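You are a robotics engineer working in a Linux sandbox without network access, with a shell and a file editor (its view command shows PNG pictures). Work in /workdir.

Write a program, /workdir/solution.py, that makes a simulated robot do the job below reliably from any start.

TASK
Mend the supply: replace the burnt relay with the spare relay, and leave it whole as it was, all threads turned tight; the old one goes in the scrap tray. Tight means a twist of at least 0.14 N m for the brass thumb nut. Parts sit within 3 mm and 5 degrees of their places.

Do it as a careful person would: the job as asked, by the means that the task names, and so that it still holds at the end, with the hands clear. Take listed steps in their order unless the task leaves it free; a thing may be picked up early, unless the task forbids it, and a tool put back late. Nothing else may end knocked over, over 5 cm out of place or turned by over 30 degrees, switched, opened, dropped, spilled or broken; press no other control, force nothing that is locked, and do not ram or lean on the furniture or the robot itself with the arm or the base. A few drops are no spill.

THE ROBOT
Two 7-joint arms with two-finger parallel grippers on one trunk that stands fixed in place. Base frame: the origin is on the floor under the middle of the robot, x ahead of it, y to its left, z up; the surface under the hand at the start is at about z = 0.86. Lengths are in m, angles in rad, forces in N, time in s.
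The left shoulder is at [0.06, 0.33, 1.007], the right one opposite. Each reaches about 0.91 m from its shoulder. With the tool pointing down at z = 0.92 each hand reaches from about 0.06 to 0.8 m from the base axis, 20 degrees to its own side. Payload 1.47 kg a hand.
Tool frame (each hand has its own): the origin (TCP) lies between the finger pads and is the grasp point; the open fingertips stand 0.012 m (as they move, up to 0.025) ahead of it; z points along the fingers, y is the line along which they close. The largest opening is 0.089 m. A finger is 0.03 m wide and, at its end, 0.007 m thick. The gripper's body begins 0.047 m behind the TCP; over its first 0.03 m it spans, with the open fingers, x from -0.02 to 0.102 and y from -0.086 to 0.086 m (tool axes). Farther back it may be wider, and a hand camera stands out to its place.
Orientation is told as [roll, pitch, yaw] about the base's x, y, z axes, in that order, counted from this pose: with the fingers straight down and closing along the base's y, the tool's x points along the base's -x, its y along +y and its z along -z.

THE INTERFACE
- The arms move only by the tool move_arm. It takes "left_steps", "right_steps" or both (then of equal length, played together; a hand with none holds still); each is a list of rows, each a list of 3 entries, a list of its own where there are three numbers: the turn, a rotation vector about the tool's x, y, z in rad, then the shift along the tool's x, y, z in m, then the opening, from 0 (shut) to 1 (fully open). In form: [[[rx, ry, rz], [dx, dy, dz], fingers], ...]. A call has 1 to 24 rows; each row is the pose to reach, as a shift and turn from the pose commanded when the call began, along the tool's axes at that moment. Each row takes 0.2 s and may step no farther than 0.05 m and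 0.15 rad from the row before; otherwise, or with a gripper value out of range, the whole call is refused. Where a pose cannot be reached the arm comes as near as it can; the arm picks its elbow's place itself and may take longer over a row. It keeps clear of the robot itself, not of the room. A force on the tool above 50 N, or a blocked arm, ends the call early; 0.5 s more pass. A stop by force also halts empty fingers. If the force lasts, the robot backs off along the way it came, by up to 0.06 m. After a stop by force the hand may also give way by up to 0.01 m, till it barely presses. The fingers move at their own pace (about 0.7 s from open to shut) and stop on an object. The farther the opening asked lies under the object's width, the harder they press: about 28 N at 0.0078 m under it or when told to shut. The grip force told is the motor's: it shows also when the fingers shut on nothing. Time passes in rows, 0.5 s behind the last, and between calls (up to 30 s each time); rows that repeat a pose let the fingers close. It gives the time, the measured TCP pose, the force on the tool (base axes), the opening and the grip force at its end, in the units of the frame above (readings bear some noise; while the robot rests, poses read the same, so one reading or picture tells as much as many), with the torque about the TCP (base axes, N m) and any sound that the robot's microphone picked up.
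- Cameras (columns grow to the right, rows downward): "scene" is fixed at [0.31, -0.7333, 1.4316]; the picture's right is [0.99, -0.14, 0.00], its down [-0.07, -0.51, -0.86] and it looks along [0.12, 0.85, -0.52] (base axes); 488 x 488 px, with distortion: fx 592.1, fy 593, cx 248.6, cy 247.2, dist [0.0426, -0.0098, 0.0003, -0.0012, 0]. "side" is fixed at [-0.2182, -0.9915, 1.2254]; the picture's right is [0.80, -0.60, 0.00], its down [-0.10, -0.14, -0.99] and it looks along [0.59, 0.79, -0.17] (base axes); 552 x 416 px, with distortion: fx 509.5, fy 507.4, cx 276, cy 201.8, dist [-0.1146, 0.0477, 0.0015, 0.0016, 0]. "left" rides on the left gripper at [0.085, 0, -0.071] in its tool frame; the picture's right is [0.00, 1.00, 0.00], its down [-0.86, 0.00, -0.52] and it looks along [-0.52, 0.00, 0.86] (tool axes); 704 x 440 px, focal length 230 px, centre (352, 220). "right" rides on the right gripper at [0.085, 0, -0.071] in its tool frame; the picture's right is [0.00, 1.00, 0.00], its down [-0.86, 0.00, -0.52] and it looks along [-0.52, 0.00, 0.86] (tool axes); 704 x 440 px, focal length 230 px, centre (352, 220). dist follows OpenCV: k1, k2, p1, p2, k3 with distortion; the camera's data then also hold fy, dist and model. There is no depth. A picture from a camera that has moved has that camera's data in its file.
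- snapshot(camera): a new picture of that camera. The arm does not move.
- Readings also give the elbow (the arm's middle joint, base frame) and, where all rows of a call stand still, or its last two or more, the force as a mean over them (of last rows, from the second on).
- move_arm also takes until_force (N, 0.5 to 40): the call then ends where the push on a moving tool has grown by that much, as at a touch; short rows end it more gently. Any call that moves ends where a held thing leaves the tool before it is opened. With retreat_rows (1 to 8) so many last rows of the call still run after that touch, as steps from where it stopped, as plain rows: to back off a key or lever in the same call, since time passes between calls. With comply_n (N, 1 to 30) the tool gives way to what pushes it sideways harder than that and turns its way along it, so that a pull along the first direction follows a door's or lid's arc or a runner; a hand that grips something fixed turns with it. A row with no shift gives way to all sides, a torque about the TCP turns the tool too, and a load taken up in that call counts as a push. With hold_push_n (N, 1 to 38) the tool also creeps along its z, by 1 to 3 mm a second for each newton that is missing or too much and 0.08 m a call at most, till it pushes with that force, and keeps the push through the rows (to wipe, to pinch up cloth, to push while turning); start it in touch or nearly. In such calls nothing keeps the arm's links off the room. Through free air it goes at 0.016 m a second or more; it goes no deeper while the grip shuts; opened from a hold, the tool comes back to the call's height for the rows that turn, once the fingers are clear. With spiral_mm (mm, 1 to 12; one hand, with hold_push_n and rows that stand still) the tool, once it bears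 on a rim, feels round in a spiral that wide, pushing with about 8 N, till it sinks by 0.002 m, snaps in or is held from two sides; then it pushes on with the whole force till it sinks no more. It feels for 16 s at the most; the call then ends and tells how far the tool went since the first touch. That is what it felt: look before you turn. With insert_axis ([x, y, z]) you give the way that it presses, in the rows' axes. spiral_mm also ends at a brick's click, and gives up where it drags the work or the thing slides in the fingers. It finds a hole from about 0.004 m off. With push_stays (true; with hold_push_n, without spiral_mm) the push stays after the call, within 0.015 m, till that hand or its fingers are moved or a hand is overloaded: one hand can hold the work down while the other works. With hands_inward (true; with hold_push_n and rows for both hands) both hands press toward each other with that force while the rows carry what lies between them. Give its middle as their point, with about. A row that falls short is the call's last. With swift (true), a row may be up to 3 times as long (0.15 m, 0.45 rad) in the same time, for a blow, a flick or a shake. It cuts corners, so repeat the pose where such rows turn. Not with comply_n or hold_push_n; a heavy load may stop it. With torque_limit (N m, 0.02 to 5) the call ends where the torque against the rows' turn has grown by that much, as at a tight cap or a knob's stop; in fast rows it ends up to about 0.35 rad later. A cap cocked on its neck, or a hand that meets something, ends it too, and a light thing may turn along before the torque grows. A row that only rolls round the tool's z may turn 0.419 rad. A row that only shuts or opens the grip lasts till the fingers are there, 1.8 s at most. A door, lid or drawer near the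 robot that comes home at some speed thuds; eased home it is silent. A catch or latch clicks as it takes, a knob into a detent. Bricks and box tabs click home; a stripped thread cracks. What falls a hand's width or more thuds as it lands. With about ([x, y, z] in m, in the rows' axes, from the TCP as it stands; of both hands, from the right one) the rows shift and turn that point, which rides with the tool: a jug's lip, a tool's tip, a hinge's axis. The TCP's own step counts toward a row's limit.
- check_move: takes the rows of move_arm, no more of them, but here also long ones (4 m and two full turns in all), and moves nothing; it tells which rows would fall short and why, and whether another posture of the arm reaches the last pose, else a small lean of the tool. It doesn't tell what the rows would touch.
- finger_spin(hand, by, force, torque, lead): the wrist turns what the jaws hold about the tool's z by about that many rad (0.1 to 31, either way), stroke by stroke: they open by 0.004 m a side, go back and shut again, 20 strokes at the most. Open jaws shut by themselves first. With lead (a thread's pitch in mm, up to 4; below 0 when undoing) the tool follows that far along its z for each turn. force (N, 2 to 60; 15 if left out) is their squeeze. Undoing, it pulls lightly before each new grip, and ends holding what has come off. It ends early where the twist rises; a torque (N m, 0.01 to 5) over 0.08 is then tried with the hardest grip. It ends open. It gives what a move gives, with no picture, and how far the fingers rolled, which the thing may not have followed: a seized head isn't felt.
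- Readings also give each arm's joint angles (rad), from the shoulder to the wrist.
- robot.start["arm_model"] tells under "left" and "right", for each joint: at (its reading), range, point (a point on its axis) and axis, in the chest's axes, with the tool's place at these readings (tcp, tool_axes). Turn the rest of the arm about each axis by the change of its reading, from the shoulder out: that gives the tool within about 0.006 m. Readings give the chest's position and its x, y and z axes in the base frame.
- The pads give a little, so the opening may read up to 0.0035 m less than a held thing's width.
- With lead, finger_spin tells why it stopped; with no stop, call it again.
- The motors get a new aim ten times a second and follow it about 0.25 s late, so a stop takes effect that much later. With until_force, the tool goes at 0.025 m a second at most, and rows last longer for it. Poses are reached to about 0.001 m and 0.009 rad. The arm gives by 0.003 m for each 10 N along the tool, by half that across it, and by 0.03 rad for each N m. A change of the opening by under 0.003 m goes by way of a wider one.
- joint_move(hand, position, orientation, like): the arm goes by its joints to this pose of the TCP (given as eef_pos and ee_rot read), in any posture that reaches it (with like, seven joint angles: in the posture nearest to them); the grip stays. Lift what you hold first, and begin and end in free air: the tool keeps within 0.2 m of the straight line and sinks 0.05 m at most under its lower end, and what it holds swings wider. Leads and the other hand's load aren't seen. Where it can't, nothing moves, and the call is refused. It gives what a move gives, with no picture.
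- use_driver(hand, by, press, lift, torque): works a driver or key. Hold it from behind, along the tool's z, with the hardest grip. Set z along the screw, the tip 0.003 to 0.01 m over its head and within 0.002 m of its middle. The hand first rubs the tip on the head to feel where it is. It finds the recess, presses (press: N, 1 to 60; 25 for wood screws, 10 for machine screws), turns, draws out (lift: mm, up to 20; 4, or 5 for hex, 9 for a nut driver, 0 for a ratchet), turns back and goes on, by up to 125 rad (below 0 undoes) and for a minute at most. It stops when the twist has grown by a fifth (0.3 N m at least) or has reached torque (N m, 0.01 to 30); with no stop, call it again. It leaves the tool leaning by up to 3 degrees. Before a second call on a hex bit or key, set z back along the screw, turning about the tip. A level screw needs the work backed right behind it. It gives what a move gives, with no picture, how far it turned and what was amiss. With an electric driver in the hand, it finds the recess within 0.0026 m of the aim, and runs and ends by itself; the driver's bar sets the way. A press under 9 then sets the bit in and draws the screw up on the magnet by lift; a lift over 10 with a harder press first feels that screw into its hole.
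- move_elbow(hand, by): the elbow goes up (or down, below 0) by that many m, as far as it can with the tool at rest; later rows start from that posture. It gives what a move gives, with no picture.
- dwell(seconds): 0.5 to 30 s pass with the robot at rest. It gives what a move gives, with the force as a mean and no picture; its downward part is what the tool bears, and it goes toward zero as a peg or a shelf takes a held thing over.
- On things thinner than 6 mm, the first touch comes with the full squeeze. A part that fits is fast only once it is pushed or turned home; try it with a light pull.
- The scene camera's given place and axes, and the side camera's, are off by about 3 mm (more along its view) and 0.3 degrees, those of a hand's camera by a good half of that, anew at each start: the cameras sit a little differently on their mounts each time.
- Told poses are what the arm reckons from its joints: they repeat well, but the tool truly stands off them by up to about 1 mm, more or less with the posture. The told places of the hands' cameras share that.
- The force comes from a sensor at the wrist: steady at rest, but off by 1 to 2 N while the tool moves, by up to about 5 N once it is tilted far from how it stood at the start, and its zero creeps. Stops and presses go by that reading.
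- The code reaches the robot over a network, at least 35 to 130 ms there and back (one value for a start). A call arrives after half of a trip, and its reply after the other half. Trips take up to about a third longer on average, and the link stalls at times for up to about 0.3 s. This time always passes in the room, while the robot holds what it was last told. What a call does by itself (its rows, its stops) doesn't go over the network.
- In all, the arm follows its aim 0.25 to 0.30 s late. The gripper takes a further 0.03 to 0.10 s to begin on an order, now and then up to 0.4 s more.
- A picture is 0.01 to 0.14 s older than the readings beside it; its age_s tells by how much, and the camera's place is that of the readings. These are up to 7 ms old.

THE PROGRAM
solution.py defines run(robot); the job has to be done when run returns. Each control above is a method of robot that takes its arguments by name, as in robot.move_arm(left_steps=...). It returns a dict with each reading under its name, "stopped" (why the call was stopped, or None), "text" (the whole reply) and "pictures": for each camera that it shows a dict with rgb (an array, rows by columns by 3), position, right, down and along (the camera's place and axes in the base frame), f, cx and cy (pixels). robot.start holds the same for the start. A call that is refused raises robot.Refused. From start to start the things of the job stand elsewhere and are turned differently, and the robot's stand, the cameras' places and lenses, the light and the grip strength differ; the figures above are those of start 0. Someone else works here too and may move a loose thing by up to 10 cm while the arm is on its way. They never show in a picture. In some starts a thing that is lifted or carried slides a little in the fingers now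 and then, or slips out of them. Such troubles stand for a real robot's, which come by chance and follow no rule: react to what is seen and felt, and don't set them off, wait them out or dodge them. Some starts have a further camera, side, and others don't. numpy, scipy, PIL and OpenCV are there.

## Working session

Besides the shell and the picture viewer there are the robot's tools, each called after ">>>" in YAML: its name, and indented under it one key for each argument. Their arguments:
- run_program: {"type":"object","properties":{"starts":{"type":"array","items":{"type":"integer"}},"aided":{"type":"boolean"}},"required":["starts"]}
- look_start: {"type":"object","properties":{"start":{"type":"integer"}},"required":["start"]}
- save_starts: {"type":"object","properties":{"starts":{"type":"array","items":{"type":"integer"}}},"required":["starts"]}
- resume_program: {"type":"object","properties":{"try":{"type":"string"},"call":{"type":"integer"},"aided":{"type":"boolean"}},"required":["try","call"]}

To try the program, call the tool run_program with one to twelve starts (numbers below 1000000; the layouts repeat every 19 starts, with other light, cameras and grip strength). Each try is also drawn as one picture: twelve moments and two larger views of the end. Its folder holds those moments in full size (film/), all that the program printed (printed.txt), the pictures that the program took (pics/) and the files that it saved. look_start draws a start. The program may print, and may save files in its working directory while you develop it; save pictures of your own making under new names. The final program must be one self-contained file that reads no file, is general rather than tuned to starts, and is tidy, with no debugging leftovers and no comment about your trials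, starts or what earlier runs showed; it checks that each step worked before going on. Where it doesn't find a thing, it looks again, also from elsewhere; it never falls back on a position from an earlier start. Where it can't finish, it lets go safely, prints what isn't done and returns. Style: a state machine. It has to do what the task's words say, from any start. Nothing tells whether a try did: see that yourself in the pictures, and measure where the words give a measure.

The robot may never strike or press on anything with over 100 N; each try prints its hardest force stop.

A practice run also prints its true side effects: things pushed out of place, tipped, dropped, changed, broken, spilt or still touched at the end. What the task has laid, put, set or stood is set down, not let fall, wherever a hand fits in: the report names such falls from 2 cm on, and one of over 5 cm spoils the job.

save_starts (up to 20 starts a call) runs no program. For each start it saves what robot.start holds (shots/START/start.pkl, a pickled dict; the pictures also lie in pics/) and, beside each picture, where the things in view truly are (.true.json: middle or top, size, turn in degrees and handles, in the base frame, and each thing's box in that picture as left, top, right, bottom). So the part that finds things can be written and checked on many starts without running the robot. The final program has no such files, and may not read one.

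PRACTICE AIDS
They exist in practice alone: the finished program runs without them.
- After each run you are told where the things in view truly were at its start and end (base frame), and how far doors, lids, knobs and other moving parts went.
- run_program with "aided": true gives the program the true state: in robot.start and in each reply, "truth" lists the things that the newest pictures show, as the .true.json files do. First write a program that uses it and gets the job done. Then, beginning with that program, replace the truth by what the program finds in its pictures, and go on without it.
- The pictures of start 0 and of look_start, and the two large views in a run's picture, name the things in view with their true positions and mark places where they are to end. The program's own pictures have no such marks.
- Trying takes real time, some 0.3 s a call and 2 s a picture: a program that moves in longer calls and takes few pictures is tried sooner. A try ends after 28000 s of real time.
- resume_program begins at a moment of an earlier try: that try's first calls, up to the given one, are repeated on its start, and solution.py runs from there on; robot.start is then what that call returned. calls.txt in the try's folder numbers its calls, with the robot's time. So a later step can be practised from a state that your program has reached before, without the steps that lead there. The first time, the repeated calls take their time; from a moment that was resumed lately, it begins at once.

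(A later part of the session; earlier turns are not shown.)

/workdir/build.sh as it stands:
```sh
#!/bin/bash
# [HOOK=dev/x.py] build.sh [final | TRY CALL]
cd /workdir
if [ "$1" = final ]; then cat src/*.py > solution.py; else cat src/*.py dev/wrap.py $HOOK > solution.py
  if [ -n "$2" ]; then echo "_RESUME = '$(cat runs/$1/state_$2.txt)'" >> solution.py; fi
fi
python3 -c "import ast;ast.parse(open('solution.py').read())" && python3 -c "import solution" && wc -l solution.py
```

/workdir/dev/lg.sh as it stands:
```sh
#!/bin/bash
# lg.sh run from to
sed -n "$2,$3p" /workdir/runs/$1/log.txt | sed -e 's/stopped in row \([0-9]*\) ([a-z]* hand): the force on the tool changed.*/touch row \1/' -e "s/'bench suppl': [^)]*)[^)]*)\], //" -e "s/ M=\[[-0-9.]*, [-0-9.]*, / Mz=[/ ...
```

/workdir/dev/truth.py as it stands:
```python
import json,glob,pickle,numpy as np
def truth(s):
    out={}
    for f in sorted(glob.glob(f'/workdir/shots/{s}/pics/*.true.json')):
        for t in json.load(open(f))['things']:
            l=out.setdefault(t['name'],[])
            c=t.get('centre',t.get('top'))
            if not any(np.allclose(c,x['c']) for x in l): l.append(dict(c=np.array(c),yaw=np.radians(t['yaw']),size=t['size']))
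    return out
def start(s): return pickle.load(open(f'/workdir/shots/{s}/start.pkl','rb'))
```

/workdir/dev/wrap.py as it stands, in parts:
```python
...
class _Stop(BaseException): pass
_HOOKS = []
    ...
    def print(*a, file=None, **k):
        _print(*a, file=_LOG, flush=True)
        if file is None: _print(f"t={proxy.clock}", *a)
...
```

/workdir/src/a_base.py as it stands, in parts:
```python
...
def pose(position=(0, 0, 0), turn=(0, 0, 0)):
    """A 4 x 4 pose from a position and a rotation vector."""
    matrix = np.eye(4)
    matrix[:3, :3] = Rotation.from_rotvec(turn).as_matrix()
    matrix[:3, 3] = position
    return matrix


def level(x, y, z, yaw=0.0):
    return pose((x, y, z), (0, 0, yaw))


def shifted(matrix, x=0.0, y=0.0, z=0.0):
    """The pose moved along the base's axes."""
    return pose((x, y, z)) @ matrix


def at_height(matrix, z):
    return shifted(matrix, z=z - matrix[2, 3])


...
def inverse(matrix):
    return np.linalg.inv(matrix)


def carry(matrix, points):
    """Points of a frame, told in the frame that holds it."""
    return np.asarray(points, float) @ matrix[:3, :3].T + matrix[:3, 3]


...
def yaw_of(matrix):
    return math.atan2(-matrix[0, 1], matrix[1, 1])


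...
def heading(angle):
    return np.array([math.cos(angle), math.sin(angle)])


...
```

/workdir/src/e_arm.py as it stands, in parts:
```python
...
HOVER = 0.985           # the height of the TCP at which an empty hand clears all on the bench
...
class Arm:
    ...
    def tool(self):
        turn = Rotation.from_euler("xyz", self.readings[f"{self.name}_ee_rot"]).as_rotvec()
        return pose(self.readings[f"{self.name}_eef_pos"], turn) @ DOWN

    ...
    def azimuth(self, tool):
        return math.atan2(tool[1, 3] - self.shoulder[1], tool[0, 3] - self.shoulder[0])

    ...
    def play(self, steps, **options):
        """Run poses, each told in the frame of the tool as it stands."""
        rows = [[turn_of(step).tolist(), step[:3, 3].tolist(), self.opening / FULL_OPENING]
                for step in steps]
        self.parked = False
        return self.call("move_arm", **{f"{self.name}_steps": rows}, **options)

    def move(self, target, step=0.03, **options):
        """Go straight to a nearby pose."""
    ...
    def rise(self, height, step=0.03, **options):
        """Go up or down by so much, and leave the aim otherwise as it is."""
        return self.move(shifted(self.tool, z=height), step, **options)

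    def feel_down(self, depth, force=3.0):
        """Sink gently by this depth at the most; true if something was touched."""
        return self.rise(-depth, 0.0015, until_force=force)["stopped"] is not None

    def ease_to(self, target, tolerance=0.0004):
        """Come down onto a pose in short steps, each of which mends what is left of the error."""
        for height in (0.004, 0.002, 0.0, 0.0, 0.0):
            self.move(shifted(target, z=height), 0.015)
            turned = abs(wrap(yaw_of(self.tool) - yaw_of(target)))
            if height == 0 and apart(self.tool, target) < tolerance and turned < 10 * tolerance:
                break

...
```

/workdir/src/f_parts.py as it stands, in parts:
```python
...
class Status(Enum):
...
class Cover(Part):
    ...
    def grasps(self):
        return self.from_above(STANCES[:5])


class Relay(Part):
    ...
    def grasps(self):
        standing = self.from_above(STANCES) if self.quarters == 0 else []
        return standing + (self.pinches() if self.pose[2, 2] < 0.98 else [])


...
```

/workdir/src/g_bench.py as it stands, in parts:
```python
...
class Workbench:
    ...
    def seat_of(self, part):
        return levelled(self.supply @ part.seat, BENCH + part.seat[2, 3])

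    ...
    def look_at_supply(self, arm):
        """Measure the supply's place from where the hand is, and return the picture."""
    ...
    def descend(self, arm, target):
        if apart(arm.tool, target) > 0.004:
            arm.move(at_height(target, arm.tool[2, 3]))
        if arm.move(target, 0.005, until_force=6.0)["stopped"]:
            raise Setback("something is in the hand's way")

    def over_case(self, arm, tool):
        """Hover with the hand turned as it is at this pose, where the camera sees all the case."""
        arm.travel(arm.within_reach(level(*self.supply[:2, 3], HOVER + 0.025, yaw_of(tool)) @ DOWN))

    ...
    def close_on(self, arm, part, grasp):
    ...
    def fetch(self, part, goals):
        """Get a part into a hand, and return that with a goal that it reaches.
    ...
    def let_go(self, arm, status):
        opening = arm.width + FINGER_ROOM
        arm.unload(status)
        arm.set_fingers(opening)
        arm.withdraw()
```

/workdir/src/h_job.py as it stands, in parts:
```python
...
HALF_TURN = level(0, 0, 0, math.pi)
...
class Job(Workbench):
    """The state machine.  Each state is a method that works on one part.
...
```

```bash
cd /workdir && cat dev/common.py dev/nutset.py; cat > dev/t_slides.py <<'EOF'
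import glob,json,numpy as np
names={'cover':'supply cover','nut':'brass thumb nut','spare relay':'spare relay','burnt relay':'burnt relay'}
out={}
for f in sorted(glob.glob('/workdir/runs/*/views.jsonl')):
    for ln in open(f):
        m=json.loads(ln)
        if m.get('load') and m.get('truth'):
            T=np.array(m['tool']); ts=m['truth'].get(names[m['load']])
            if not ts: continue
            t=min(ts,key=lambda t:np.linalg.norm(np.array(t[0])-T[:3,3]))
            loc=np.linalg.inv(T)@np.append(t[0],1)
            if np.linalg.norm(loc[:3])>0.06: continue
            out.setdefault(m['load'],[]).append(f"{f.split('/')[3].replace('_start','_')}#{m['pic']}:({loc[0]*1e3:.0f},{loc[1]*1e3:.0f},{loc[2]*1e3:.0f})t{t[2]}/{np.degrees(np.arccos(-T[2,2])):.0f}")
for k,v in out.items(): print(k,len(v)); print('  '.join(v[-70:]))
EOF
python3 dev/t_slides.py
```

```text
import glob,json,pickle,sys,os,time
for _f in sorted(glob.glob('/workdir/src/[a-d]_*.py')): exec(compile(open(_f).read(),_f,'exec'))
sys.path.insert(0,'/workdir/dev')
from truth import truth,start
CAM=np.eye(4); CAM[:3,:3]=np.array([[0,1,0],[-0.8561,0,-0.5168],[-0.5168,0,0.8561]]).T; CAM[:3,3]=(0.0851,0,-0.071)
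def loadpic(f):
    d=json.load(open(f.replace('.png','.json')))
    p={k:(np.array(v) if isinstance(v,list) else v) for k,v in d.items()}
    p['rgb']=cv2.imread(f)[...,::-1].copy(); return p
def mkview(p,opening=None,mount=None):
    if opening is None: return View(p)
    v=View(p); return View(p,mount,opening,v.told@inverse(CAM))
def fview(f,opening=0.0888,mount=None):
    if not f.startswith('/'): f='/workdir/runs/'+f
    return mkview(loadpic(f),opening if ('left' in f or 'right' in f) else None,mount)
def sviews(s):
    st=start(s); return {k:mkview(p,0.0888 if k in HANDS else None) for k,p in st['pictures'].items()}
def u8(rgb,g=170): return np.clip(rgb*g,0,255).astype(np.uint8)
def tile(ims,cols,out='/workdir/v/a.png'):
    h=max(i.shape[0] for i in ims); w=max(i.shape[1] for i in ims); rows=(len(ims)+cols-1)//cols
    W=np.zeros((h*rows,w*cols,3),np.uint8)
    for k,i in enumerate(ims): W[h*(k//cols):h*(k//cols)+i.shape[0],w*(k%cols):w*(k%cols)+i.shape[1]]=i
    cv2.imwrite(out,W[...,::-1])
def draw(v,shape,where,scale=3,margin=25,g=0.7):
    pts,pix,nor,ton,w=shape.outline(v,where)
    allp=v.project(carry(where,shape.edges.point)); H,W=v.clear.shape
    l,t=np.clip(allp.min(0)-margin,0,[W-10,H-10]).astype(int); r,b=np.clip(allp.max(0)+margin,[l+10,t+10],[W,H]).astype(int)
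    im=cv2.resize(u8(np.maximum(v.rgb[t:b,l:r],0)**g),None,fx=scale,fy=scale,interpolation=cv2.INTER_CUBIC)
    _,found,_,_,trust,off=shape.match(v,where,2.5)
    for p,f,tr,o in zip(pix,found,trust,off):
        q=((p-(l,t)+0.5)*scale-0.5); cv2.circle(im,tuple(np.round(q*8).astype(int)),9,(0,255,0) if tr>0.5 and abs(o)<1 else (255,0,0),-1,cv2.LINE_AA,3)
    return im
def show(T): return f"{T[0,3]:.4f} {T[1,3]:.4f} {T[2,3]:.4f} yaw {np.degrees(yaw_of(T)):.2f} tilt {np.degrees(tilt_of(T)):.2f}"
def runviews(run):
    out=[]; d='/workdir/runs/'+run
    fs=sorted([f for f in glob.glob(d+'/pics/*.png') if '/000_' not in f],key=lambda f:int(os.path.basename(f).split('_')[0]))
    for ln in open(d+'/views.jsonl'):
        m=json.loads(ln)
        if m['pic']>len(fs): break
        f=fs[m['pic']-1]
        m['file']=f
        for k in ('tool','mount','grasp','supply'): m[k]=None if m.get(k) is None else np.array(m[k])
        out.append(m)
    return out
def mview(m): return View(loadpic(m['file']),m['mount'],m['width'],m['tool'])
exec(open('/workdir/dev/common.py').read())
def cases(name, runs=None, maxd=0.3):
    """(run, m, centre, yaw, tilt) for every hand picture with the thing fully in sight and not held"""
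    out=[]
    for d in sorted(glob.glob('/workdir/runs/*')):
        run=os.path.basename(d)
        if run<'018' or (runs and not any(run.startswith(r) for r in runs)) or not os.path.exists(d+'/views.jsonl'): continue
        for m in runviews(run):
            if m['mount'] is None: continue
            cam=(m['tool']@CAM)
            for c,yaw,tilt in m['truth'].get(name,[]):
                l=carry(inverse(cam),c)
                if l[2]<0.03 or np.linalg.norm(l)>maxd: continue
                u,v=l[:2]/l[2]*230+(352,220)
                if 20<u<684 and 20<v<370: out.append((run,m,np.array(c),yaw,tilt))
    return out
def crop(v,c,r=0.022,size=130,g=0.8):
    p=v.project(np.array(c)); s=r/v.pixel_size(np.array(c))
    M=np.array([[size/2/s,0,size/2-p[0]*size/2/s],[0,size/2/s,size/2-p[1]*size/2/s]])
    return cv2.warpAffine(u8(np.maximum(v.rgb,0)**g),M,(size,size),flags=cv2.INTER_CUBIC)
def label(im,t):
    im=im.copy(); cv2.putText(im,t,(2,11),0,0.36,(255,0,0),1,cv2.LINE_AA); return im
nut 96
019_1#36:(0,0,21)t1/1  019_1#41:(-0,-0,20)t0/0  019_1#42:(-1,-0,21)t0/0  019_10#7:(0,0,22)t0/0  019_10#10:(-0,0,22)t0/0  019_10#35:(-2,-0,21)t1/0  019_10#36:(-2,-0,21)t1/0  019_10#41:(-1,-0,21)t1/0  019_10#42:(-2,-0,20)t1/0  019_11#7:(1,-0,24)t0/0  019_11#54:(-1,1,21)t1/0  019_11#55:(-1,1,22)t1/0  019_11#60:(1,0,21)t180/0  019_11#61:(0,-1,20)t180/0  019_11#62:(1,-0,21)t180/0  019_11#63:(1,-1,20)t180/0  019_11#64:(1,0,21)t180/0  019_11#65:(1,-0,21)t180/0  019_11#66:(1,-0,20)t180/0  019_11#67:(1,-0,20)t180/0  019_11#68:(1,0,20)t180/0  019_11#69:(1,-0,21)t179/0  019_11#70:(1,-0,21)t180/0  019_11#71:(1,-0,21)t180/0  019_11#72:(1,-0,20)t180/0  019_11#73:(1,-1,20)t179/0  019_13#7:(0,-1,22)t0/0  019_13#10:(1,-0,22)t0/0  019_13#31:(-1,-0,21)t1/0  019_13#32:(-1,-0,21)t1/0  019_13#37:(-1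,0,20)t2/0  019_13#38:(-0,0,20)t2/0  019_15#7:(-0,1,24)t0/0  019_15#10:(1,-0,22)t0/0  019_15#39:(-1,-0,20)t1/0  019_15#40:(-1,-0,20)t1/0  019_15#49:(-0,-0,21)t1/0  019_15#50:(-0,-0,21)t1/0  019_2#7:(-1,1,21)t1/0  019_4#34:(1,-1,22)t0/0  019_5#7:(0,0,22)t0/0  019_5#10:(-0,-0,22)t0/0  019_5#35:(-0,-0,20)t1/0  019_5#36:(-1,-0,20)t0/0  019_5#41:(1,0,21)t1/0  019_5#42:(1,0,21)t1/0  019_6#7:(0,-0,22)t0/0  019_6#10:(0,-0,21)t0/0  019_6#31:(-0,-0,21)t1/0  019_6#32:(-0,-0,21)t1/0  019_6#37:(-2,-0,20)t1/0  019_6#38:(-1,0,20)t2/0  019_8#7:(-1,1,21)t0/0  019_8#10:(-1,-0,21)t0/0  019_8#31:(-2,-0,21)t0/0  019_8#32:(-2,-0,21)t0/0  019_8#37:(-0,0,21)t0/0  019_8#38:(-1,0,22)t1/0  019_9#7:(0,0,21)t0/0  019_9#10:(1,0,22)t0/0  019_9#31:(-1,1,20)t0/0  019_9#32:(-1,-0,20)t0/0  019_9#68:(-1,-0,21)t0/0  019_9#69:(-0,-0,21)t1/0  023_12#35:(1,-0,21)t2/0  023_12#40:(1,-0,21)t0/0  023_14#42:(1,-0,24)t0/0  023_14#47:(-0,0,19)t1/0  023_5#41:(-0,1,20)t1/0  023_5#46:(-1,-0,21)t1/0
cover 54
015_12#13:(1,-0,19)t0/0  018_0#13:(0,0,23)t1/1  018_0#29:(0,1,19)t0/0  018_0#30:(0,0,19)t0/0  018_12#13:(1,-0,18)t0/1  018_12#34:(1,-1,20)t0/0  018_12#35:(1,0,20)t0/1  018_3#17:(1,0,18)t0/0  018_7#13:(-1,0,19)t0/0  018_7#30:(0,0,19)t0/0  018_7#31:(-0,0,18)t0/0  019_1#17:(-0,0,18)t0/0  019_1#30:(-0,-0,19)t0/0  019_1#31:(-0,-0,19)t0/0  019_10#13:(0,-0,18)t0/0  019_10#30:(-2,-0,18)t0/0  019_10#31:(-1,-0,18)t0/0  019_11#14:(1,0,18)t0/0  019_11#49:(0,1,19)t0/0  019_11#50:(-0,-0,18)t0/0  019_13#13:(0,0,18)t0/0  019_13#26:(0,-0,18)t0/0  019_13#27:(1,-0,18)t0/0  019_15#13:(-1,-0,18)t0/1  019_15#26:(1,0,19)t0/0  019_15#27:(0,0,18)t0/0  019_4#38:(-0,-0,25)t4/0  019_5#13:(-1,-0,18)t0/0  019_5#30:(-0,-1,19)t0/0  019_5#31:(-0,-0,19)t0/0  019_6#13:(0,-0,19)t0/0  019_6#26:(-0,-0,18)t0/0  019_6#27:(-1,-0,18)t0/0  019_8#13:(-1,-1,18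)t0/0  019_8#26:(-1,-1,18)t0/1  019_8#27:(-1,-1,19)t0/0  019_9#13:(-1,0,19)t0/0  019_9#26:(-1,0,19)t0/0  019_9#27:(-0,0,19)t0/0  020_1#33:(-1,-0,19)t0/1  020_2#33:(-1,0,18)t0/0  021_12#11:(1,-0,18)t0/0  023_11#19:(1,-0,18)t0/0  023_11#43:(0,1,19)t0/0  023_11#44:(0,0,23)t0/0  023_12#11:(1,-0,18)t0/0  023_12#30:(-0,-0,19)t0/0  023_12#31:(0,-0,19)t0/1  023_14#11:(-2,-0,19)t0/0  023_14#37:(-1,0,19)t0/0  023_14#38:(-2,0,19)t0/0  023_5#11:(-0,0,18)t0/0  023_5#36:(1,0,20)t0/0  023_5#37:(-0,-0,19)t0/0
burnt relay 36
015_12#17:(-0,1,26)t1/0  015_12#18:(0,-0,26)t1/0  018_0#17:(1,-0,26)t1/0  018_0#19:(1,1,26)t1/0  018_0#20:(1,-0,26)t1/0  018_0#21:(1,0,26)t0/1  018_12#17:(0,0,27)t1/0  018_12#18:(0,-0,27)t0/0  018_3#21:(-2,0,25)t0/0  018_3#22:(-2,0,25)t0/0  018_7#21:(0,0,28)t1/0  018_7#22:(1,1,28)t1/0  019_1#21:(2,0,26)t1/0  019_1#22:(2,0,27)t1/0  019_10#21:(-1,-1,25)t0/0  019_10#22:(-1,-1,26)t0/0  019_11#18:(-0,0,27)t1/0  019_11#36:(0,-0,27)t0/0  019_11#37:(0,-1,26)t1/0  019_13#17:(1,-0,26)t0/0  019_13#18:(0,0,27)t0/0  019_15#17:(-0,0,27)t0/0  019_15#18:(-1,0,27)t0/0  019_5#21:(-2,-0,27)t0/0  019_5#22:(-0,-0,26)t0/0  019_6#17:(-0,0,28)t1/0  019_6#18:(-1,-0,28)t0/0  019_8#17:(-1,1,25)t0/1  019_8#18:(-0,-0,26)t0/1  019_9#17:(-1,-0,26)t0/0  019_9#18:(-0,0,26)t1/0  021_12#15:(1,-0,27)t1/0  023_11#27:(3,-0,27)t1/11  023_12#15:(0,-0,26)t0/0  023_14#19:(-0,-0,27)t1/1  023_5#19:(0,0,26)t1/0
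spare relay 35
015_12#26:(2,-0,27)t0/0  015_12#30:(1,0,27)t0/0  015_12#31:(1,0,27)t0/0  015_12#32:(1,0,27)t0/0  015_12#33:(1,0,27)t0/0  015_12#34:(1,0,27)t0/0  015_12#35:(1,0,27)t0/0  015_12#36:(1,-0,27)t0/0  015_12#37:(1,-0,27)t0/0  015_12#38:(1,-0,26)t0/0  015_12#39:(1,-0,26)t0/0  015_12#40:(1,-0,27)t0/0  015_12#41:(1,-0,27)t0/0  015_12#42:(1,-0,26)t0/0  015_12#43:(1,-0,27)t0/0  018_0#25:(2,0,26)t1/0  018_12#26:(1,0,26)t0/0  018_12#30:(1,-0,27)t0/0  018_3#26:(1,0,29)t0/0  018_7#26:(0,0,27)t0/1  019_1#26:(-0,0,25)t0/0  019_10#26:(1,0,27)t0/0  019_11#41:(-3,0,26)t1/11  019_11#45:(-0,0,26)t0/0  019_13#22:(1,0,26)t0/0  019_15#22:(-0,-0,26)t0/0  019_5#26:(-2,-0,26)t0/0  019_6#22:(0,-0,26)t0/0  019_8#22:(-0,-0,26)t0/0  019_9#22:(0,-1,26)t0/1  023_11#39:(0,0,26)t1/0  023_12#26:(2,-0,26)t0/0  023_14#23:(-2,1,26)t0/0  023_14#33:(-0,0,30)t4/0  023_5#32:(1,0,26)t0/0
```

```bash
cd /workdir && cat > dev/h_plug.py <<'EOF'

def _hook(proxy):
    def plug_spare(self, spare):
        arm, goal = self.fetch(spare, [self.seat_of(spare), self.seat_of(spare) @ HALF_TURN])
        way_round = inverse(self.seat_of(spare)) @ goal
        for off, mode in _TRIALS:
            self.over_case(arm, goal @ arm.grasp)
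            self.look_at_supply(arm)
            s0 = self.supply
            seated = self.seat_of(spare) @ way_round @ arm.grasp @ pose((off[0] / 1000, off[1] / 1000, 0), (0, 0, off[2]))
            arm.move(at_height(seated, HOVER + 0.01))
            self.descend(arm, shifted(seated, z=0.016))
            arm.ease_to(shifted(seated, z=0.012))
            slack = arm.push
            arm.feel_down(0.014); z0 = arm.tool[2, 3] - seated[2, 3]; t0 = proxy.clock; a0 = arm.tool
            if mode == 's': reply = arm.play([np.eye(4)] * 2, hold_push_n=28.0, spiral_mm=4.0)
            else: reply = arm.play([np.eye(4)] * 12, hold_push_n=28.0)
            f1 = arm.readings[arm.name + '_ft_force']; t1 = proxy.clock
            for _ in range(6):
                if arm.push - slack < 2.0: break
                arm.rise(0.0003 * (arm.push - slack))
            f2 = arm.readings[arm.name + '_ft_force']
            print(off, mode, f"touch {1000*z0:.1f} end {1000*(arm.tool[2,3]-seated[2,3]):.1f} moved {np.round(1000*(inverse(a0)@arm.tool)[:2,3],1)} {'snap' in reply['text']} {t1-t0:.0f}s", f1, f2)
            arm.rise(0.03, 0.002, comply_n=2.0)
            self.over_case(arm, goal @ arm.grasp); self.look_at_supply(arm)
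            print('   case', np.round(1000 * (self.supply - s0)[:2, 3], 1), proxy.truth['spare relay'][0][2], np.round(1000 * carry(inverse(arm.tool), proxy.truth['spare relay'][0][0])))
        raise _Stop
    Job.plug_spare = plug_spare
_HOOKS.append(_hook)
_TRIALS = [((0,0,0),'p'),((0,0,0),'s'),((2.5,0,0),'s'),((0,2.5,0),'s'),((-3,-1,0),'s'),((0,0,0.07),'s'),((1.5,0,0),'p'),((0,-1.5,0),'p')]
EOF
HOOK=dev/h_plug.py ./build.sh 023_start14 198
```

```text
2130 solution.py
```

>>> resume_program:
  try: "023_start14"
  call: 198
  aided: true

```text
start 14: the program ran to its end; ended at 551 s after 163 calls; force stops 0; side effects: ps relay is still touched; picture: runs/024_start14/film.png
truly, at the start (base frame, m): bench supply case middle [0.503, 0.03, 0.898], turned -68.0 degrees; supply cover middle [0.51, 0.033, 0.935], turned -68.0 degrees; spare relay middle [0.492, -0.117, 0.881], turned 98.0 degrees; brass thumb nut middle [0.479, 0.113, 0.933], turned -68.0 degrees; brass thumb nut middle [0.542, -0.047, 0.933], turned -68.0 degrees; burnt relay middle [0.523, 0.0, 0.894], turned -68.0 degrees; scrap top [0.449, 0.23, 0.864], turned -90.0 degrees; scrap tray middle [0.449, 0.23, 0.875], turned -90.0 degrees
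truly, at the end (base frame, m): bench supply case middle [0.497, 0.029, 0.898], turned -72.0 degrees; supply cover middle [0.47, -0.302, 0.871], turned -41.0 degrees; spare relay middle [0.507, 0.033, 0.987], turned 111.0 degrees; brass thumb nut middle [0.375, -0.062, 0.866], turned 100.0 degrees; brass thumb nut middle [0.357, 0.018, 0.866], turned -134.0 degrees; burnt relay middle [0.449, 0.234, 0.885], turned -45.0 degrees; scrap top [0.449, 0.23, 0.864], turned -90.0 degrees; scrap tray middle [0.449, 0.23, 0.875], turned -90.0 degrees; supply leaflet middle [0.8, 0.037, 0.993], turned -75.0 degrees
t=362.3 (0, 0, 0) p touch 5.8 end -0.4 moved [-0.  -0.6] False 3s [-10.0, -9.8, 28.2] [0.5, 0.0, 0.8]
t=369.1    case [-0.4  0.1] 0 [-2.  0. 25.]
t=389.9 (0, 0, 0) s touch 5.1 end 0.3 moved [-2.  -1.6] True 8s [0.5, 0.0, 0.6] [0.5, 0.0, 0.6]
t=396.6    case [-0.3 -0. ] 0 [-1.  0. 24.]
t=414.3 (2.5, 0, 0) s touch 6.1 end -0.3 moved [-2.7  0.1] True 6s [-0.1, -0.3, 0.3] [-0.1, -0.3, 0.3]
t=421.1    case [-0.1 -0.1] 1 [-1.  1. 25.]
t=444.0 (0, 2.5, 0) s touch 6.1 end -0.6 moved [-0.9 -2.2] True 12s [-0.2, -0.4, 1.0] [-0.2, -0.4, 1.0]
t=450.9    case [-0.4 -0.1] 1 [-1. -0. 24.]
t=467.9 (-3, -1, 0) s touch 5.9 end -0.7 moved [2.8 0.8] True 5s [0.1, -0.6, 0.9] [0.1, -0.6, 0.9]
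t=474.9    case [-0.3 -0.1] 1 [-1.  0. 25.]
t=492.6 (0, 0, 0.07) s touch 4.6 end -0.8 moved [ 0.2 -1.2] True 7s [1.0, 0.4, 0.1] [1.0, 0.4, 0.1]
t=499.2    case [-0.7 -0.2] 1 [-1.  1. 24.]
t=519.4 (1.5, 0, 0) p touch 5.8 end 4.9 moved [-1.2  0.1] False 3s [-5.5, -5.1, 27.5] [1.2, -0.9, 0.3]
t=526.1    case [0.3 0.2] 0 [-1.  0. 24.]
t=543.9 (0, -1.5, 0) p touch 4.3 end -1.4 moved [-0.1  0.4] True 3s [-7.9, -7.3, 27.5] [1.8, 2.1, 1.6]
t=550.8    case [-1.  -0.7] 0 [-1.  1. 23.]
```

```bash
cd /workdir && dev/lg.sh 023_start14 173 205 200; for r in runs/019_* runs/023_*; do echo -n "$(basename $r) "; grep -o "'bench suppl': \[([^)]*)" $r/log.txt | sed -e "s/'bench suppl': \[(//" | uniq | awk 'NR==1{a=$0} {b=$0} END{print a, "->", b, NR}'; done
```

```text
=== PULL_RELAY burnt relay t=251.8 call 154
    grasp burnt relay left [0.0000 0.0000 0.0470 yaw -0.00 tilt 0.00] clear 25.0
  155 t=255.1 joint r {} p=[0.5098, -0.0487, 1.0984] r=[0.002, -0.001, -1.04] F=[0.0, -0.2, 0.0] Mz=[0.02] w=0.0285 g=0.0
  156 t=257.2 joint r {} p=[0.473, -0.146, 1.1551] r=[0.0, 0.002, -2.494] F=[0.1, 0.2, -0.2] Mz=[0.02] w=0.0285 g=0.0
  157 t=259.4 joint r {} p=[0.4364, -0.2425, 1.2128] r=[0.0, 0.0, 2.281] F=[0.0, -0.2, 0.5] Mz=[0.01] w=0.0285 g=0.0
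  158 t=261.8 joint r {} p=[0.3998, -0.3401, 1.2698] r=[0.004, 0.0, 0.71] F=[0.1, 0.2, 0.1] Mz=[0.02] w=0.0285 g=0.1
  159 t=262.9 move_ l {n: 1, rz: 0.0, d: [0.0, 0.0, 0.0], o: 35.0} p=[0.4002, 0.3399, 1.2697] r=[0.0, 0.0, -0.714] F=[0.4, -0.4, 0.1] Mz=[-0.01] w=0.0347 g=0.1
  160 t=264.1 joint l {} p=[0.4367, 0.2373, 1.1964] r=[-0.002, 0.002, -1.019] F=[0.3, -0.6, 0.0] Mz=[-0.01] w=0.0347 g=0.1
  161 t=265.3 joint l {} p=[0.4733, 0.1361, 1.1231] r=[-0.004, -0.002, -1.251] F=[0.2, -0.4, 0.5] Mz=[-0.01] w=0.0347 g=0.0
  162 t=267.2 joint l {} p=[0.5096, 0.0354, 1.0511] r=[0.001, 0.0, -1.421] F=[0.3, -0.1, 0.2] Mz=[-0.01] w=0.0347 g=0.0
  164 t=268.2 SNAP#14 left truth {spare relay: [([0.492, -0.117, 0.881], 98.0, 0)], brass thumb: [([0.375, -0.062, 0.866], 100.0, 0), ([0.357, 0.018, 0.866], -134.0, 0)], burnt relay: [([0.523, 0.0, 0
  165 t=271.5 joint l {} p=[0.5092, 0.0345, 1.0095] r=[-0.003, -0.002, -2.922] F=[0.1, -0.1, 0.2] Mz=[-0.01] w=0.0347 g=0.1
  167 t=272.6 SNAP#15 left truth {spare relay: [([0.492, -0.117, 0.881], 98.0, 0)], brass thumb: [([0.375, -0.062, 0.866], 100.0, 0), ([0.357, 0.018, 0.866], -134.0, 0)], burnt relay: [([0.523, 0.0, 0
  168 t=275.2 joint l {} p=[0.5094, 0.034, 1.0502] r=[-0.002, 0.005, 1.757] F=[0.3, -0.2, 0.1] Mz=[-0.01] w=0.0347 g=0.3
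  170 t=276.3 SNAP#16 left truth {spare relay: [([0.492, -0.117, 0.881], 98.0, 0)], brass thumb: [([0.375, -0.062, 0.866], 100.0, 0), ([0.357, 0.018, 0.866], -134.0, 0)], burnt relay: [([0.523, 0.0, 0
  171 t=278.8 joint l {} p=[0.5093, 0.0352, 1.0101] r=[-0.002, -0.002, 0.26] F=[0.1, -0.3, 0.0] Mz=[-0.01] w=0.0347 g=0.0
  173 t=279.8 SNAP#17 left truth {spare relay: [([0.492, -0.117, 0.881], 98.0, 0)], brass thumb: [([0.375, -0.062, 0.866], 100.0, 0), ([0.357, 0.018, 0.866], -134.0, 0)], burnt relay: [([0.523, 0.0, 0
    mount left [ 1.38  1.02 -2.87] [-1.2  0.6 -0.8]
  174 t=281.6 move_ l {n: 1, rz: 0.0, d: [0.0, 0.0, 0.0], o: np.float64(42.0)} p=[0.5091, 0.0342, 1.0099] r=[-0.002, 0.0, 0.262] F=[0.1, -0.4, 0.3] Mz=[-0.01] w=0.0417 g=0.0
  175 t=287.7 joint l {} p=[0.5094, 0.0344, 1.0101] r=[-0.002, 0.0, -1.196] F=[0.4, -0.6, 0.4] Mz=[-0.01] w=0.0417 g=0.1
  177 t=288.8 SNAP#18 left truth {spare relay: [([0.492, -0.117, 0.881], 98.0, 0)], brass thumb: [([0.375, -0.062, 0.866], 100.0, 0), ([0.357, 0.018, 0.866], -134.0, 0)], burnt relay: [([0.523, 0.0, 0
    near THE_CASE from [0.5092 0.0345 0.8597 yaw -68.54 tilt 0.12] -> [0.5092 0.0333 0.8592 yaw -68.49 tilt 0.12] s=0.95 n=139 d=0.08
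  178 t=290.0 move_ l {n: 2, rz: -0.001, d: [-36.9, -0.5, 0.0], o: np.float64(42.0)} p=[0.5222, 0.0001, 1.01] r=[-0.002, 0.002, -1.196] F=[0.2, -0.2, 0.1] Mz=[-0.02] w=0.0417 g=0.0
  179 t=294.0 move_ l {until_force: 6.0, n: 17, rz: -0.001, d: [-0.5, 0.3, 84.3], o: np.float64(42.0)} p=[0.5226, -0.0001, 0.9259] r=[0.004, -0.004, -1.196] F=[0.2, -0.5, 0.3] Mz=[-0.01] w=0.0417 g=0.
  180 t=294.8 move_ l {n: 1, rz: -0.001, d: [0.0, -0.2, 1.2], o: np.float64(42.0)} p=[0.5225, -0.0001, 0.9248] r=[-0.004, 0.002, -1.195] F=[0.1, -0.3, 0.5] Mz=[-0.01] w=0.0417 g=0.0
  181 t=295.6 move_ l {n: 1, rz: 0.0, d: [-0.0, -0.1, 2.1], o: np.float64(42.0)} p=[0.5229, -0.0003, 0.9231] r=[0.003, -0.005, -1.196] F=[0.4, -0.3, 0.4] Mz=[-0.01] w=0.0417 g=0.1
  182 t=296.4 move_ l {n: 1, rz: -0.001, d: [0.3, -0.4, 2.4], o: np.float64(42.0)} p=[0.5215, -0.0004, 0.9195] r=[0.003, 0.009, -1.196] F=[0.1, -0.2, 0.1] Mz=[-0.01] w=0.0417 g=0.1
  183 t=297.2 move_ l {n: 1, rz: -0.001, d: [-0.1, 1.0, -1.2], o: np.float64(42.0)} p=[0.5231, 0.0001, 0.9205] r=[-0.003, 0.002, -1.196] F=[0.0, -0.4, 0.0] Mz=[-0.01] w=0.0417 g=0.1
  184 t=298.0 move_ l {n: 1, rz: -0.001, d: [0.0, -0.7, -0.2], o: np.float64(42.0)} p=[0.5221, -0.0007, 0.9214] r=[0.003, -0.004, -1.196] F=[-0.1, -0.3, 0.1] Mz=[-0.01] w=0.0417 g=0.0
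  185 t=298.9 move_ l {n: 1, rz: 0.0, d: [0.0, 0.0, 0.0], o: 0.0} p=[0.5229, -0.0001, 0.9217] r=[0.007, -0.006, -1.194] F=[2.5, 0.2, 0.4] Mz=[0.0] w=0.0281 g=28.3
  186 t=302.7 move_ l {comply_n: 2.0, n: 16, rz: -0.0, d: [-0.2, 0.2, -30.0], o: 0.0} p=[0.5247, -0.0017, 0.9518] r=[-0.019, 0.017, -1.19] F=[0.3, -0.5, -0.2] Mz=[-0.02] w=0.0281 g=28.4
      > heard: pop
=== SCRAP_RELAY burnt relay t=302.7 call 186
019_start1 [0.553, 0.047, 0.898], -97.0, 0) -> [0.552, 0.048, 0.898], -97.0, 0) 4
019_start10 [0.452, 0.062, 0.898], -22.0, 0) -> [0.451, 0.06, 0.898], -22.0, 0) 6
019_start11 [0.591, -0.087, 0.898], -110.0, 0) -> [0.59, -0.087, 0.898], -111.0, 0) 3
019_start13 [0.581, -0.181, 0.898], -113.0, 0) -> [0.58, -0.181, 0.898], -114.0, 0) 2
019_start14 [0.503, 0.03, 0.898], -68.0, 0) -> [0.503, 0.03, 0.898], -69.0, 0) 2
019_start15 [0.465, -0.158, 0.898], -51.0, 0) -> [0.463, -0.158, 0.898], -52.0, 0) 3
019_start2 [0.64, -0.042, 0.898], -104.0, 0) -> [0.64, -0.042, 0.898], -104.0, 0) 1
019_start4 [0.611, -0.101, 0.898], -84.0, 0) -> [0.61, -0.101, 0.898], -84.0, 0) 2
019_start5 [0.542, -0.014, 0.898], -27.0, 0) -> [0.541, -0.015, 0.898], -27.0, 0) 3
019_start6 [0.57, -0.106, 0.898], -116.0, 0) -> [0.57, -0.107, 0.898], -116.0, 0) 2
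019_start8 [0.496, -0.17, 0.898], -103.0, 0) -> [0.495, -0.17, 0.898], -104.0, 0) 5
019_start9 [0.507, -0.177, 0.898], -81.0, 0) -> [0.505, -0.177, 0.898], -82.0, 0) 4
023_start11 [0.591, -0.087, 0.898], -110.0, 0) -> [0.59, -0.087, 0.898], -111.0, 0) 2
023_start12 [0.645, 0.107, 0.898], -105.0, 0) -> [0.645, 0.107, 0.898], -105.0, 0) 1
023_start14 [0.503, 0.03, 0.898], -68.0, 0) -> [0.501, 0.031, 0.898], -70.0, 0) 3
023_start5 [0.542, -0.014, 0.898], -27.0, 0) -> [0.541, -0.016, 0.898], -27.0, 0) 4
```

```bash
cd /workdir && cat > dev/h_plug.py <<'EOF'

def _hook(proxy):
    def plug_spare(self, spare):
        arm, goal = self.fetch(spare, [self.seat_of(spare), self.seat_of(spare) @ HALF_TURN])
        way_round = inverse(self.seat_of(spare)) @ goal
        self.over_case(arm, goal @ arm.grasp)
        self.look_at_supply(arm)
        for bias, comply in _TRIALS:
            s0 = self.supply
            seated = self.seat_of(spare) @ way_round @ arm.grasp
            arm.move(at_height(seated, HOVER + 0.01))
            self.descend(arm, shifted(seated, z=0.016))
            arm.ease_to(shifted(seated, z=0.012))
            arm.feel_down(0.014); z0 = arm.tool[2, 3] - seated[2, 3]; t0 = proxy.clock; a0 = arm.tool
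            reply = arm.play([np.eye(4)] * 2, hold_push_n=28.0, spiral_mm=4.0)
            o = f"touch {1000*z0:.1f} end {1000*(arm.tool[2,3]-seated[2,3]):.1f} moved {np.round(1000*(inverse(a0)@arm.tool)[:2,3],1)} {'snap' in reply['text']}"
            self.let_go(arm, Status.FITTED)
            self.over_case(arm, goal @ spare.grasps()[0] if False else arm.tool); self.look_at_supply(arm); s1 = self.supply
            g = inverse(self.seat_of(spare)) @ seated; g[:3, 3] = (0, 0, 0.047)
            arm.move(at_height(spare.pose @ g, HOVER)); self.close_on(arm, spare, g)
            out = heading(arm.azimuth(arm.tool)); T = arm.tool
            steps = [inverse(T) @ shifted(T, *(out * bias / 1000 * min(1, z / 0.004)), z) for z in np.arange(1, 16) * 0.002]
            arm.play(steps, **({'comply_n': comply} if comply else {}))
            T2 = arm.tool
            self.over_case(arm, T); self.look_at_supply(arm)
            way_round = level(0, 0, 0, 0)
            print(bias, comply, o, 'plug', np.round(1000 * (s1 - s0)[:2, 3], 1), 'pull', np.round(1000 * (self.supply - s1)[:2, 3], 1), f"{math.degrees(yaw_of(self.supply)-yaw_of(s1)):.1f}", 'tool', np.round(1000 * (T2 - T)[:2, 3], 1))
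        raise _Stop
    Job.plug_spare = plug_spare
_HOOKS.append(_hook)
_TRIALS = [(0,2.0),(0,0),(1.5,0),(2.5,0),(1.5,2.0),(2.5,2.0),(0,1.0),(1.5,0)]
EOF
HOOK=dev/h_plug.py ./build.sh 023_start14 198
```

```text
2131 solution.py
```

>>> resume_program:
  try: "023_start14"
  call: 198
  aided: true

```text
start 14: the program ran to its end; ended at 652 s after 224 calls; force stops 0; side effects: ps relay is still touched; picture: runs/025_start14/film.png
truly, at the start (base frame, m): bench supply case middle [0.503, 0.03, 0.898], turned -68.0 degrees; supply cover middle [0.51, 0.033, 0.935], turned -68.0 degrees; spare relay middle [0.492, -0.117, 0.881], turned 98.0 degrees; brass thumb nut middle [0.479, 0.113, 0.933], turned -68.0 degrees; brass thumb nut middle [0.542, -0.047, 0.933], turned -68.0 degrees; burnt relay middle [0.523, 0.0, 0.894], turned -68.0 degrees; scrap top [0.449, 0.23, 0.864], turned -90.0 degrees; scrap tray middle [0.449, 0.23, 0.875], turned -90.0 degrees
truly, at the end (base frame, m): bench supply case middle [0.502, 0.03, 0.898], turned -69.0 degrees; supply cover middle [0.47, -0.302, 0.871], turned -41.0 degrees; spare relay middle [0.51, 0.033, 0.983], turned 111.0 degrees; brass thumb nut middle [0.375, -0.062, 0.866], turned 100.0 degrees; brass thumb nut middle [0.357, 0.018, 0.866], turned -134.0 degrees; burnt relay middle [0.449, 0.234, 0.885], turned -45.0 degrees; scrap top [0.449, 0.23, 0.864], turned -90.0 degrees; scrap tray middle [0.449, 0.23, 0.875], turned -90.0 degrees; supply leaflet middle [0.8, 0.037, 0.993], turned -75.0 degrees
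t=387.6 0 2.0 touch 9.1 end 3.4 moved [0.2 0.4] True plug [0.  0.1] pull [0.2 0. ] -0.0 tool [0.2 0.6]
t=423.0 0 0 touch 5.6 end 0.1 moved [ 0.2 -0.9] True plug [-0.2  0.1] pull [-0.2 -0.2] -0.2 tool [0.5 0.2]
t=466.8 1.5 0 touch 5.4 end 0.0 moved [ 0.8 -0.2] True plug [-0.1 -0.1] pull [ 0.  -0.1] -0.0 tool [1.4 1.4]
t=504.4 2.5 0 touch 5.2 end -0.4 moved [-0.5 -0.6] True plug [-0.1  0.2] pull [ 1.4 -0. ] 0.6 tool [2.  2.2]
t=541.2 1.5 2.0 touch 7.1 end -0.2 moved [-0.6 -0.6] True plug [-0.3  0.1] pull [ 0.3 -0. ] 0.2 tool [1.3 1.7]
t=577.4 2.5 2.0 touch 7.2 end 0.0 moved [-0.1 -0.3] True plug [ 0.2 -0. ] pull [ 0.3 -0. ] 0.0 tool [1.6 0.2]
t=612.4 0 1.0 touch 5.4 end -0.2 moved [ 0.3 -0.6] True plug [0.  0.2] pull [-0.4 -0.5] -0.2 tool [1.1 1.4]
t=651.9 1.5 0 touch 6.9 end -0.1 moved [-0.  -0.5] True plug [-0.1  0. ] pull [0.5 0. ] 0.2 tool [2. 1.]
```

```bash
cd /workdir && dev/lg.sh 023_start14 371 407 200; grep -h "load in tool" runs/019_*/log.txt runs/023_*/log.txt | awk '$6>0.024 && $6<0.033 {printf "(%s %s %s t%s) ", $4,$5,$6,$10}' | sed 's/0\.0//g' | cut -c1-3000
```

```text
=== START_NUT nut t=510.0 call 332
    grasp nut right [0.0000 0.0000 0.0275 yaw -0.00 tilt 0.00] clear 19.5
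  333 t=511.7 move_ r {n: 1, rz: 0.0, d: [0.0, 0.0, 0.0], o: np.float64(36.0)} p=[0.5075, 0.0349, 0.9847] r=[0.005, 0.002, -1.213] F=[0.3, -0.1, 0.4] Mz=[0.01] w=0.0363 g=0.1
  334 t=513.3 joint r {} p=[0.4406, -0.0132, 0.9847] r=[0.0, 0.003, -0.646] F=[0.0, -0.2, 0.3] Mz=[0.01] w=0.0363 g=0.1
  335 t=514.9 joint r {} p=[0.3742, -0.0619, 0.9851] r=[0.0, 0.002, -0.077] F=[-0.1, -0.2, 0.5] Mz=[0.01] w=0.0363 g=0.2
  337 t=515.9 SNAP#40 right truth {spare relay: [([0.521, 0.0, 0.895], 110.0, 2)], brass thumb: [([0.375, -0.062, 0.866], 100.0, 0), ([0.357, 0.018, 0.866], -134.0, 0)], burnt relay: [([0.449, 0.234, 
    near A_NUT from [0.3740 -0.0616 0.8600 yaw -4.52 tilt 0.00] -> [0.3741 -0.0614 0.8600 yaw -4.52 tilt 0.00] s=0.78 n=52 d=0.24
  338 t=518.6 move_ r {until_force: 6.0, n: 10, rz: 0.001, d: [-0.3, -0.0, 47.5], o: np.float64(36.0)} p=[0.3741, -0.0617, 0.9376] r=[-0.002, 0.002, -0.078] F=[0.2, -0.4, 0.1] Mz=[0.01] w=0.0363 g=0.0
  340 t=519.7 SNAP#41 right truth {spare relay: [([0.521, 0.0, 0.895], 110.0, 2)], brass thumb: [([0.375, -0.062, 0.866], 100.0, 0), ([0.357, 0.018, 0.866], -134.0, 0)], burnt relay: [([0.449, 0.234, 
    near A_NUT from [0.3741 -0.0614 0.8600 yaw -4.52 tilt 0.00] -> [0.3740 -0.0614 0.8600 yaw -4.52 tilt 0.00] s=0.90 n=52 d=0.17
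  341 t=522.3 move_ r {until_force: 6.0, n: 10, rz: 0.001, d: [0.1, 0.4, 45.3], o: np.float64(36.0)} p=[0.3745, -0.0607, 0.8925] r=[0.0, 0.002, -0.077] F=[0.0, -0.4, 0.1] Mz=[0.01] w=0.0363 g=0.0
  342 t=523.1 move_ r {n: 1, rz: 0.002, d: [0.4, -0.7, 1.0], o: np.float64(36.0)} p=[0.3738, -0.0621, 0.8911] r=[-0.004, -0.007, -0.077] F=[0.1, -0.4, 0.6] Mz=[0.01] w=0.0363 g=0.1
  343 t=524.1 move_ r {n: 1, rz: 0.002, d: [-0.2, 0.7, 1.6], o: np.float64(36.0)} p=[0.3747, -0.0606, 0.8895] r=[0.0, 0.002, -0.087] F=[-0.1, -0.2, 0.4] Mz=[0.02] w=0.0363 g=0.1
  344 t=524.9 move_ r {n: 1, rz: -0.008, d: [0.6, -0.9, 2.0], o: np.float64(36.0)} p=[0.3737, -0.0618, 0.8879] r=[0.008, 0.0, -0.078] F=[0.3, -0.2, 0.5] Mz=[0.01] w=0.0363 g=0.0
  345 t=526.1 move_ r {n: 1, rz: 0.0, d: [0.0, 0.0, 0.0], o: 0.0} p=[0.3736, -0.0618, 0.8877] r=[0.007, 0.0, -0.078] F=[-0.1, -0.2, 0.5] Mz=[0.01] w=0.0211 g=27.2
  346 t=527.5 move_ r {n: 4, rz: -0.0, d: [0.0, 0.7, -97.3], o: 0.0} p=[0.3734, -0.0623, 0.9857] r=[0.007, -0.001, -0.078] F=[0.3, -0.5, 0.1] Mz=[0.01] w=0.0211 g=27.8
  347 t=531.0 joint r {} p=[0.4265, 0.0271, 0.9859] r=[-0.002, 0.002, -2.201] F=[0.1, -0.3, -0.2] Mz=[0.01] w=0.0211 g=28.1
  348 t=534.5 joint r {} p=[0.4784, 0.1158, 0.9851] r=[0.002, 0.0, 1.934] F=[0.1, -0.1, -0.1] Mz=[0.01] w=0.0211 g=28.4
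  350 t=535.5 SNAP#42 right truth {spare relay: [([0.521, 0.0, 0.895], 110.0, 2)], brass thumb: [([0.479, 0.115, 0.961], -145.0, 0), ([0.357, 0.018, 0.866], -134.0, 0)], burnt relay: [([0.449, 0.234, 
    near THE_COVER from [0.5085 0.0348 0.9241 yaw -69.43 tilt 0.09] -> [0.5089 0.0344 0.9249 yaw -69.36 tilt 0.02] s=0.97 n=78 d=0.15
    near A_NUT from [0.4780 0.1159 0.9573 yaw 110.24 tilt 0.29] -> [0.4790 0.1144 0.9572 yaw 110.24 tilt 0.29] s=0.94 n=34 d=0.17
    load in tool [0.0013 -0.0002 0.0278 yaw 0.05 tilt 0.40]
  351 t=537.2 move_ r {until_force: 6.0, n: 3, rz: -0.0, d: [-0.5, 0.0, 12.2], o: 0.0} p=[0.4783, 0.1156, 0.9729] r=[0.002, 0.0, 1.925] F=[0.2, -0.1, 0.7] Mz=[0.01] w=0.0211 g=27.8
  352 t=538.0 move_ r {n: 1, rz: -0.0, d: [-0.5, -0.1, 1.6], o: 0.0} p=[0.4782, 0.1161, 0.9709] r=[0.009, -0.007, 1.925] F=[0.0, 0.1, 0.0] Mz=[0.01] w=0.0211 g=27.5
  353 t=538.8 move_ r {n: 1, rz: 0.0, d: [0.0, 0.0, 1.6], o: 0.0} p=[0.4781, 0.1162, 0.9699] r=[0.009, 0.007, 1.925] F=[0.2, 0.0, 0.3] Mz=[0.01] w=0.0211 g=27.6
  354 t=539.6 move_ r {n: 1, rz: -0.0, d: [0.1, -0.0, 2.6], o: 0.0} p=[0.4776, 0.1163, 0.9668] r=[0.002, 0.0, 1.925] F=[0.3, -0.6, 0.6] Mz=[0.01] w=0.0211 g=27.4
  355 t=540.4 move_ r {n: 1, rz: -0.0, d: [0.4, -0.5, -0.6], o: 0.0} p=[0.4787, 0.116, 0.9677] r=[0.009, -0.007, 1.925] F=[0.1, -0.2, -0.3] Mz=[0.01] w=0.0211 g=28.1
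  356 t=541.2 move_ r {n: 1, rz: 0.0, d: [-0.3, 0.5, 0.4], o: 0.0} p=[0.4784, 0.1159, 0.9674] r=[0.008, 0.007, 1.925] F=[-0.2, -0.5, -0.3] Mz=[0.01] w=0.0211 g=27.9
  357 t=542.5 move_ r {until_force: 3.0, n: 11, rz: -0.0, d: [-0.1, -0.1, 15.0], o: 0.0} p=[0.4782, 0.1154, 0.9652] r=[0.01, 0.007, 1.925] F=[-0.6, -1.5, -0.1] Mz=[0.01] w=0.0211 g=28.0
      > touch row 4
  358 t=549.2 move_ r {hold_push_n: 4.0, spiral_mm: 3.0, n: 2, rz: 0.0, d: [0.0, 0.0, 0.0], o: 0.0} p=[0.478, 0.1147, 0.9618] r=[0.011, -0.002, 1.925] F=[0.0, -0.6, 0.8] Mz=[0.0] w=0.0211 g=27.9
      > the right tool went since the first touch: [-0.0003, -0.0011, -0.0037]
      > stopped in row 2 (right hand): it sank and bears again, or is held from two sides; the commanded pose is now the measured one
  359 t=550.0 move_ r {n: 1, rz: 0.0, d: [0.0, 0.0, 0.0], o: 0.0} p=[0.478, 0.1147, 0.9618] r=[0.011, -0.002, 1.925] F=[0.1, -0.5, 0.3] Mz=[0.01] w=0.0211 g=28.0
  360 t=550.9 move_ r {n: 2, rz: 0.567, d: [0.0, 0.0, 0.1], o: 0.0} p=[0.478, 0.1146, 0.9617] r=[0.012, 0.002, 1.354] F=[0.3, -0.3, 0.8] Mz=[0.01] w=0.0211 g=27.5
  361 t=551.9 move_ r {n: 1, rz: 0.0, d: [0.0, 0.0, 0.0], o: 34.0} p=[0.478, 0.1146, 0.9617] r=[0.012, 0.004, 1.358] F=[0.2, -0.1, 0.3] Mz=[0.01] w=0.0335 g=0.0
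=== TIGHTEN_NUT nut t=551.9 call 361
([010 001 305 t0.47]) ([004 -006 296 t0.10]) ([-005 -008 303 t0.35]) ([001 -013 275 t0.40]) ([014 011 271 t0.12]) ([-024 006 318 t0.81]) ([002 001 302 t0.43]) ([013 -002 278 t0.40]) ([-006 003 270 t0.15]) ([-002 008 299 t0.37]) ([004 -008 314 t0.18]) ([-007 010 274 t1]) ([-002 -005 277 t0.13]) 
```

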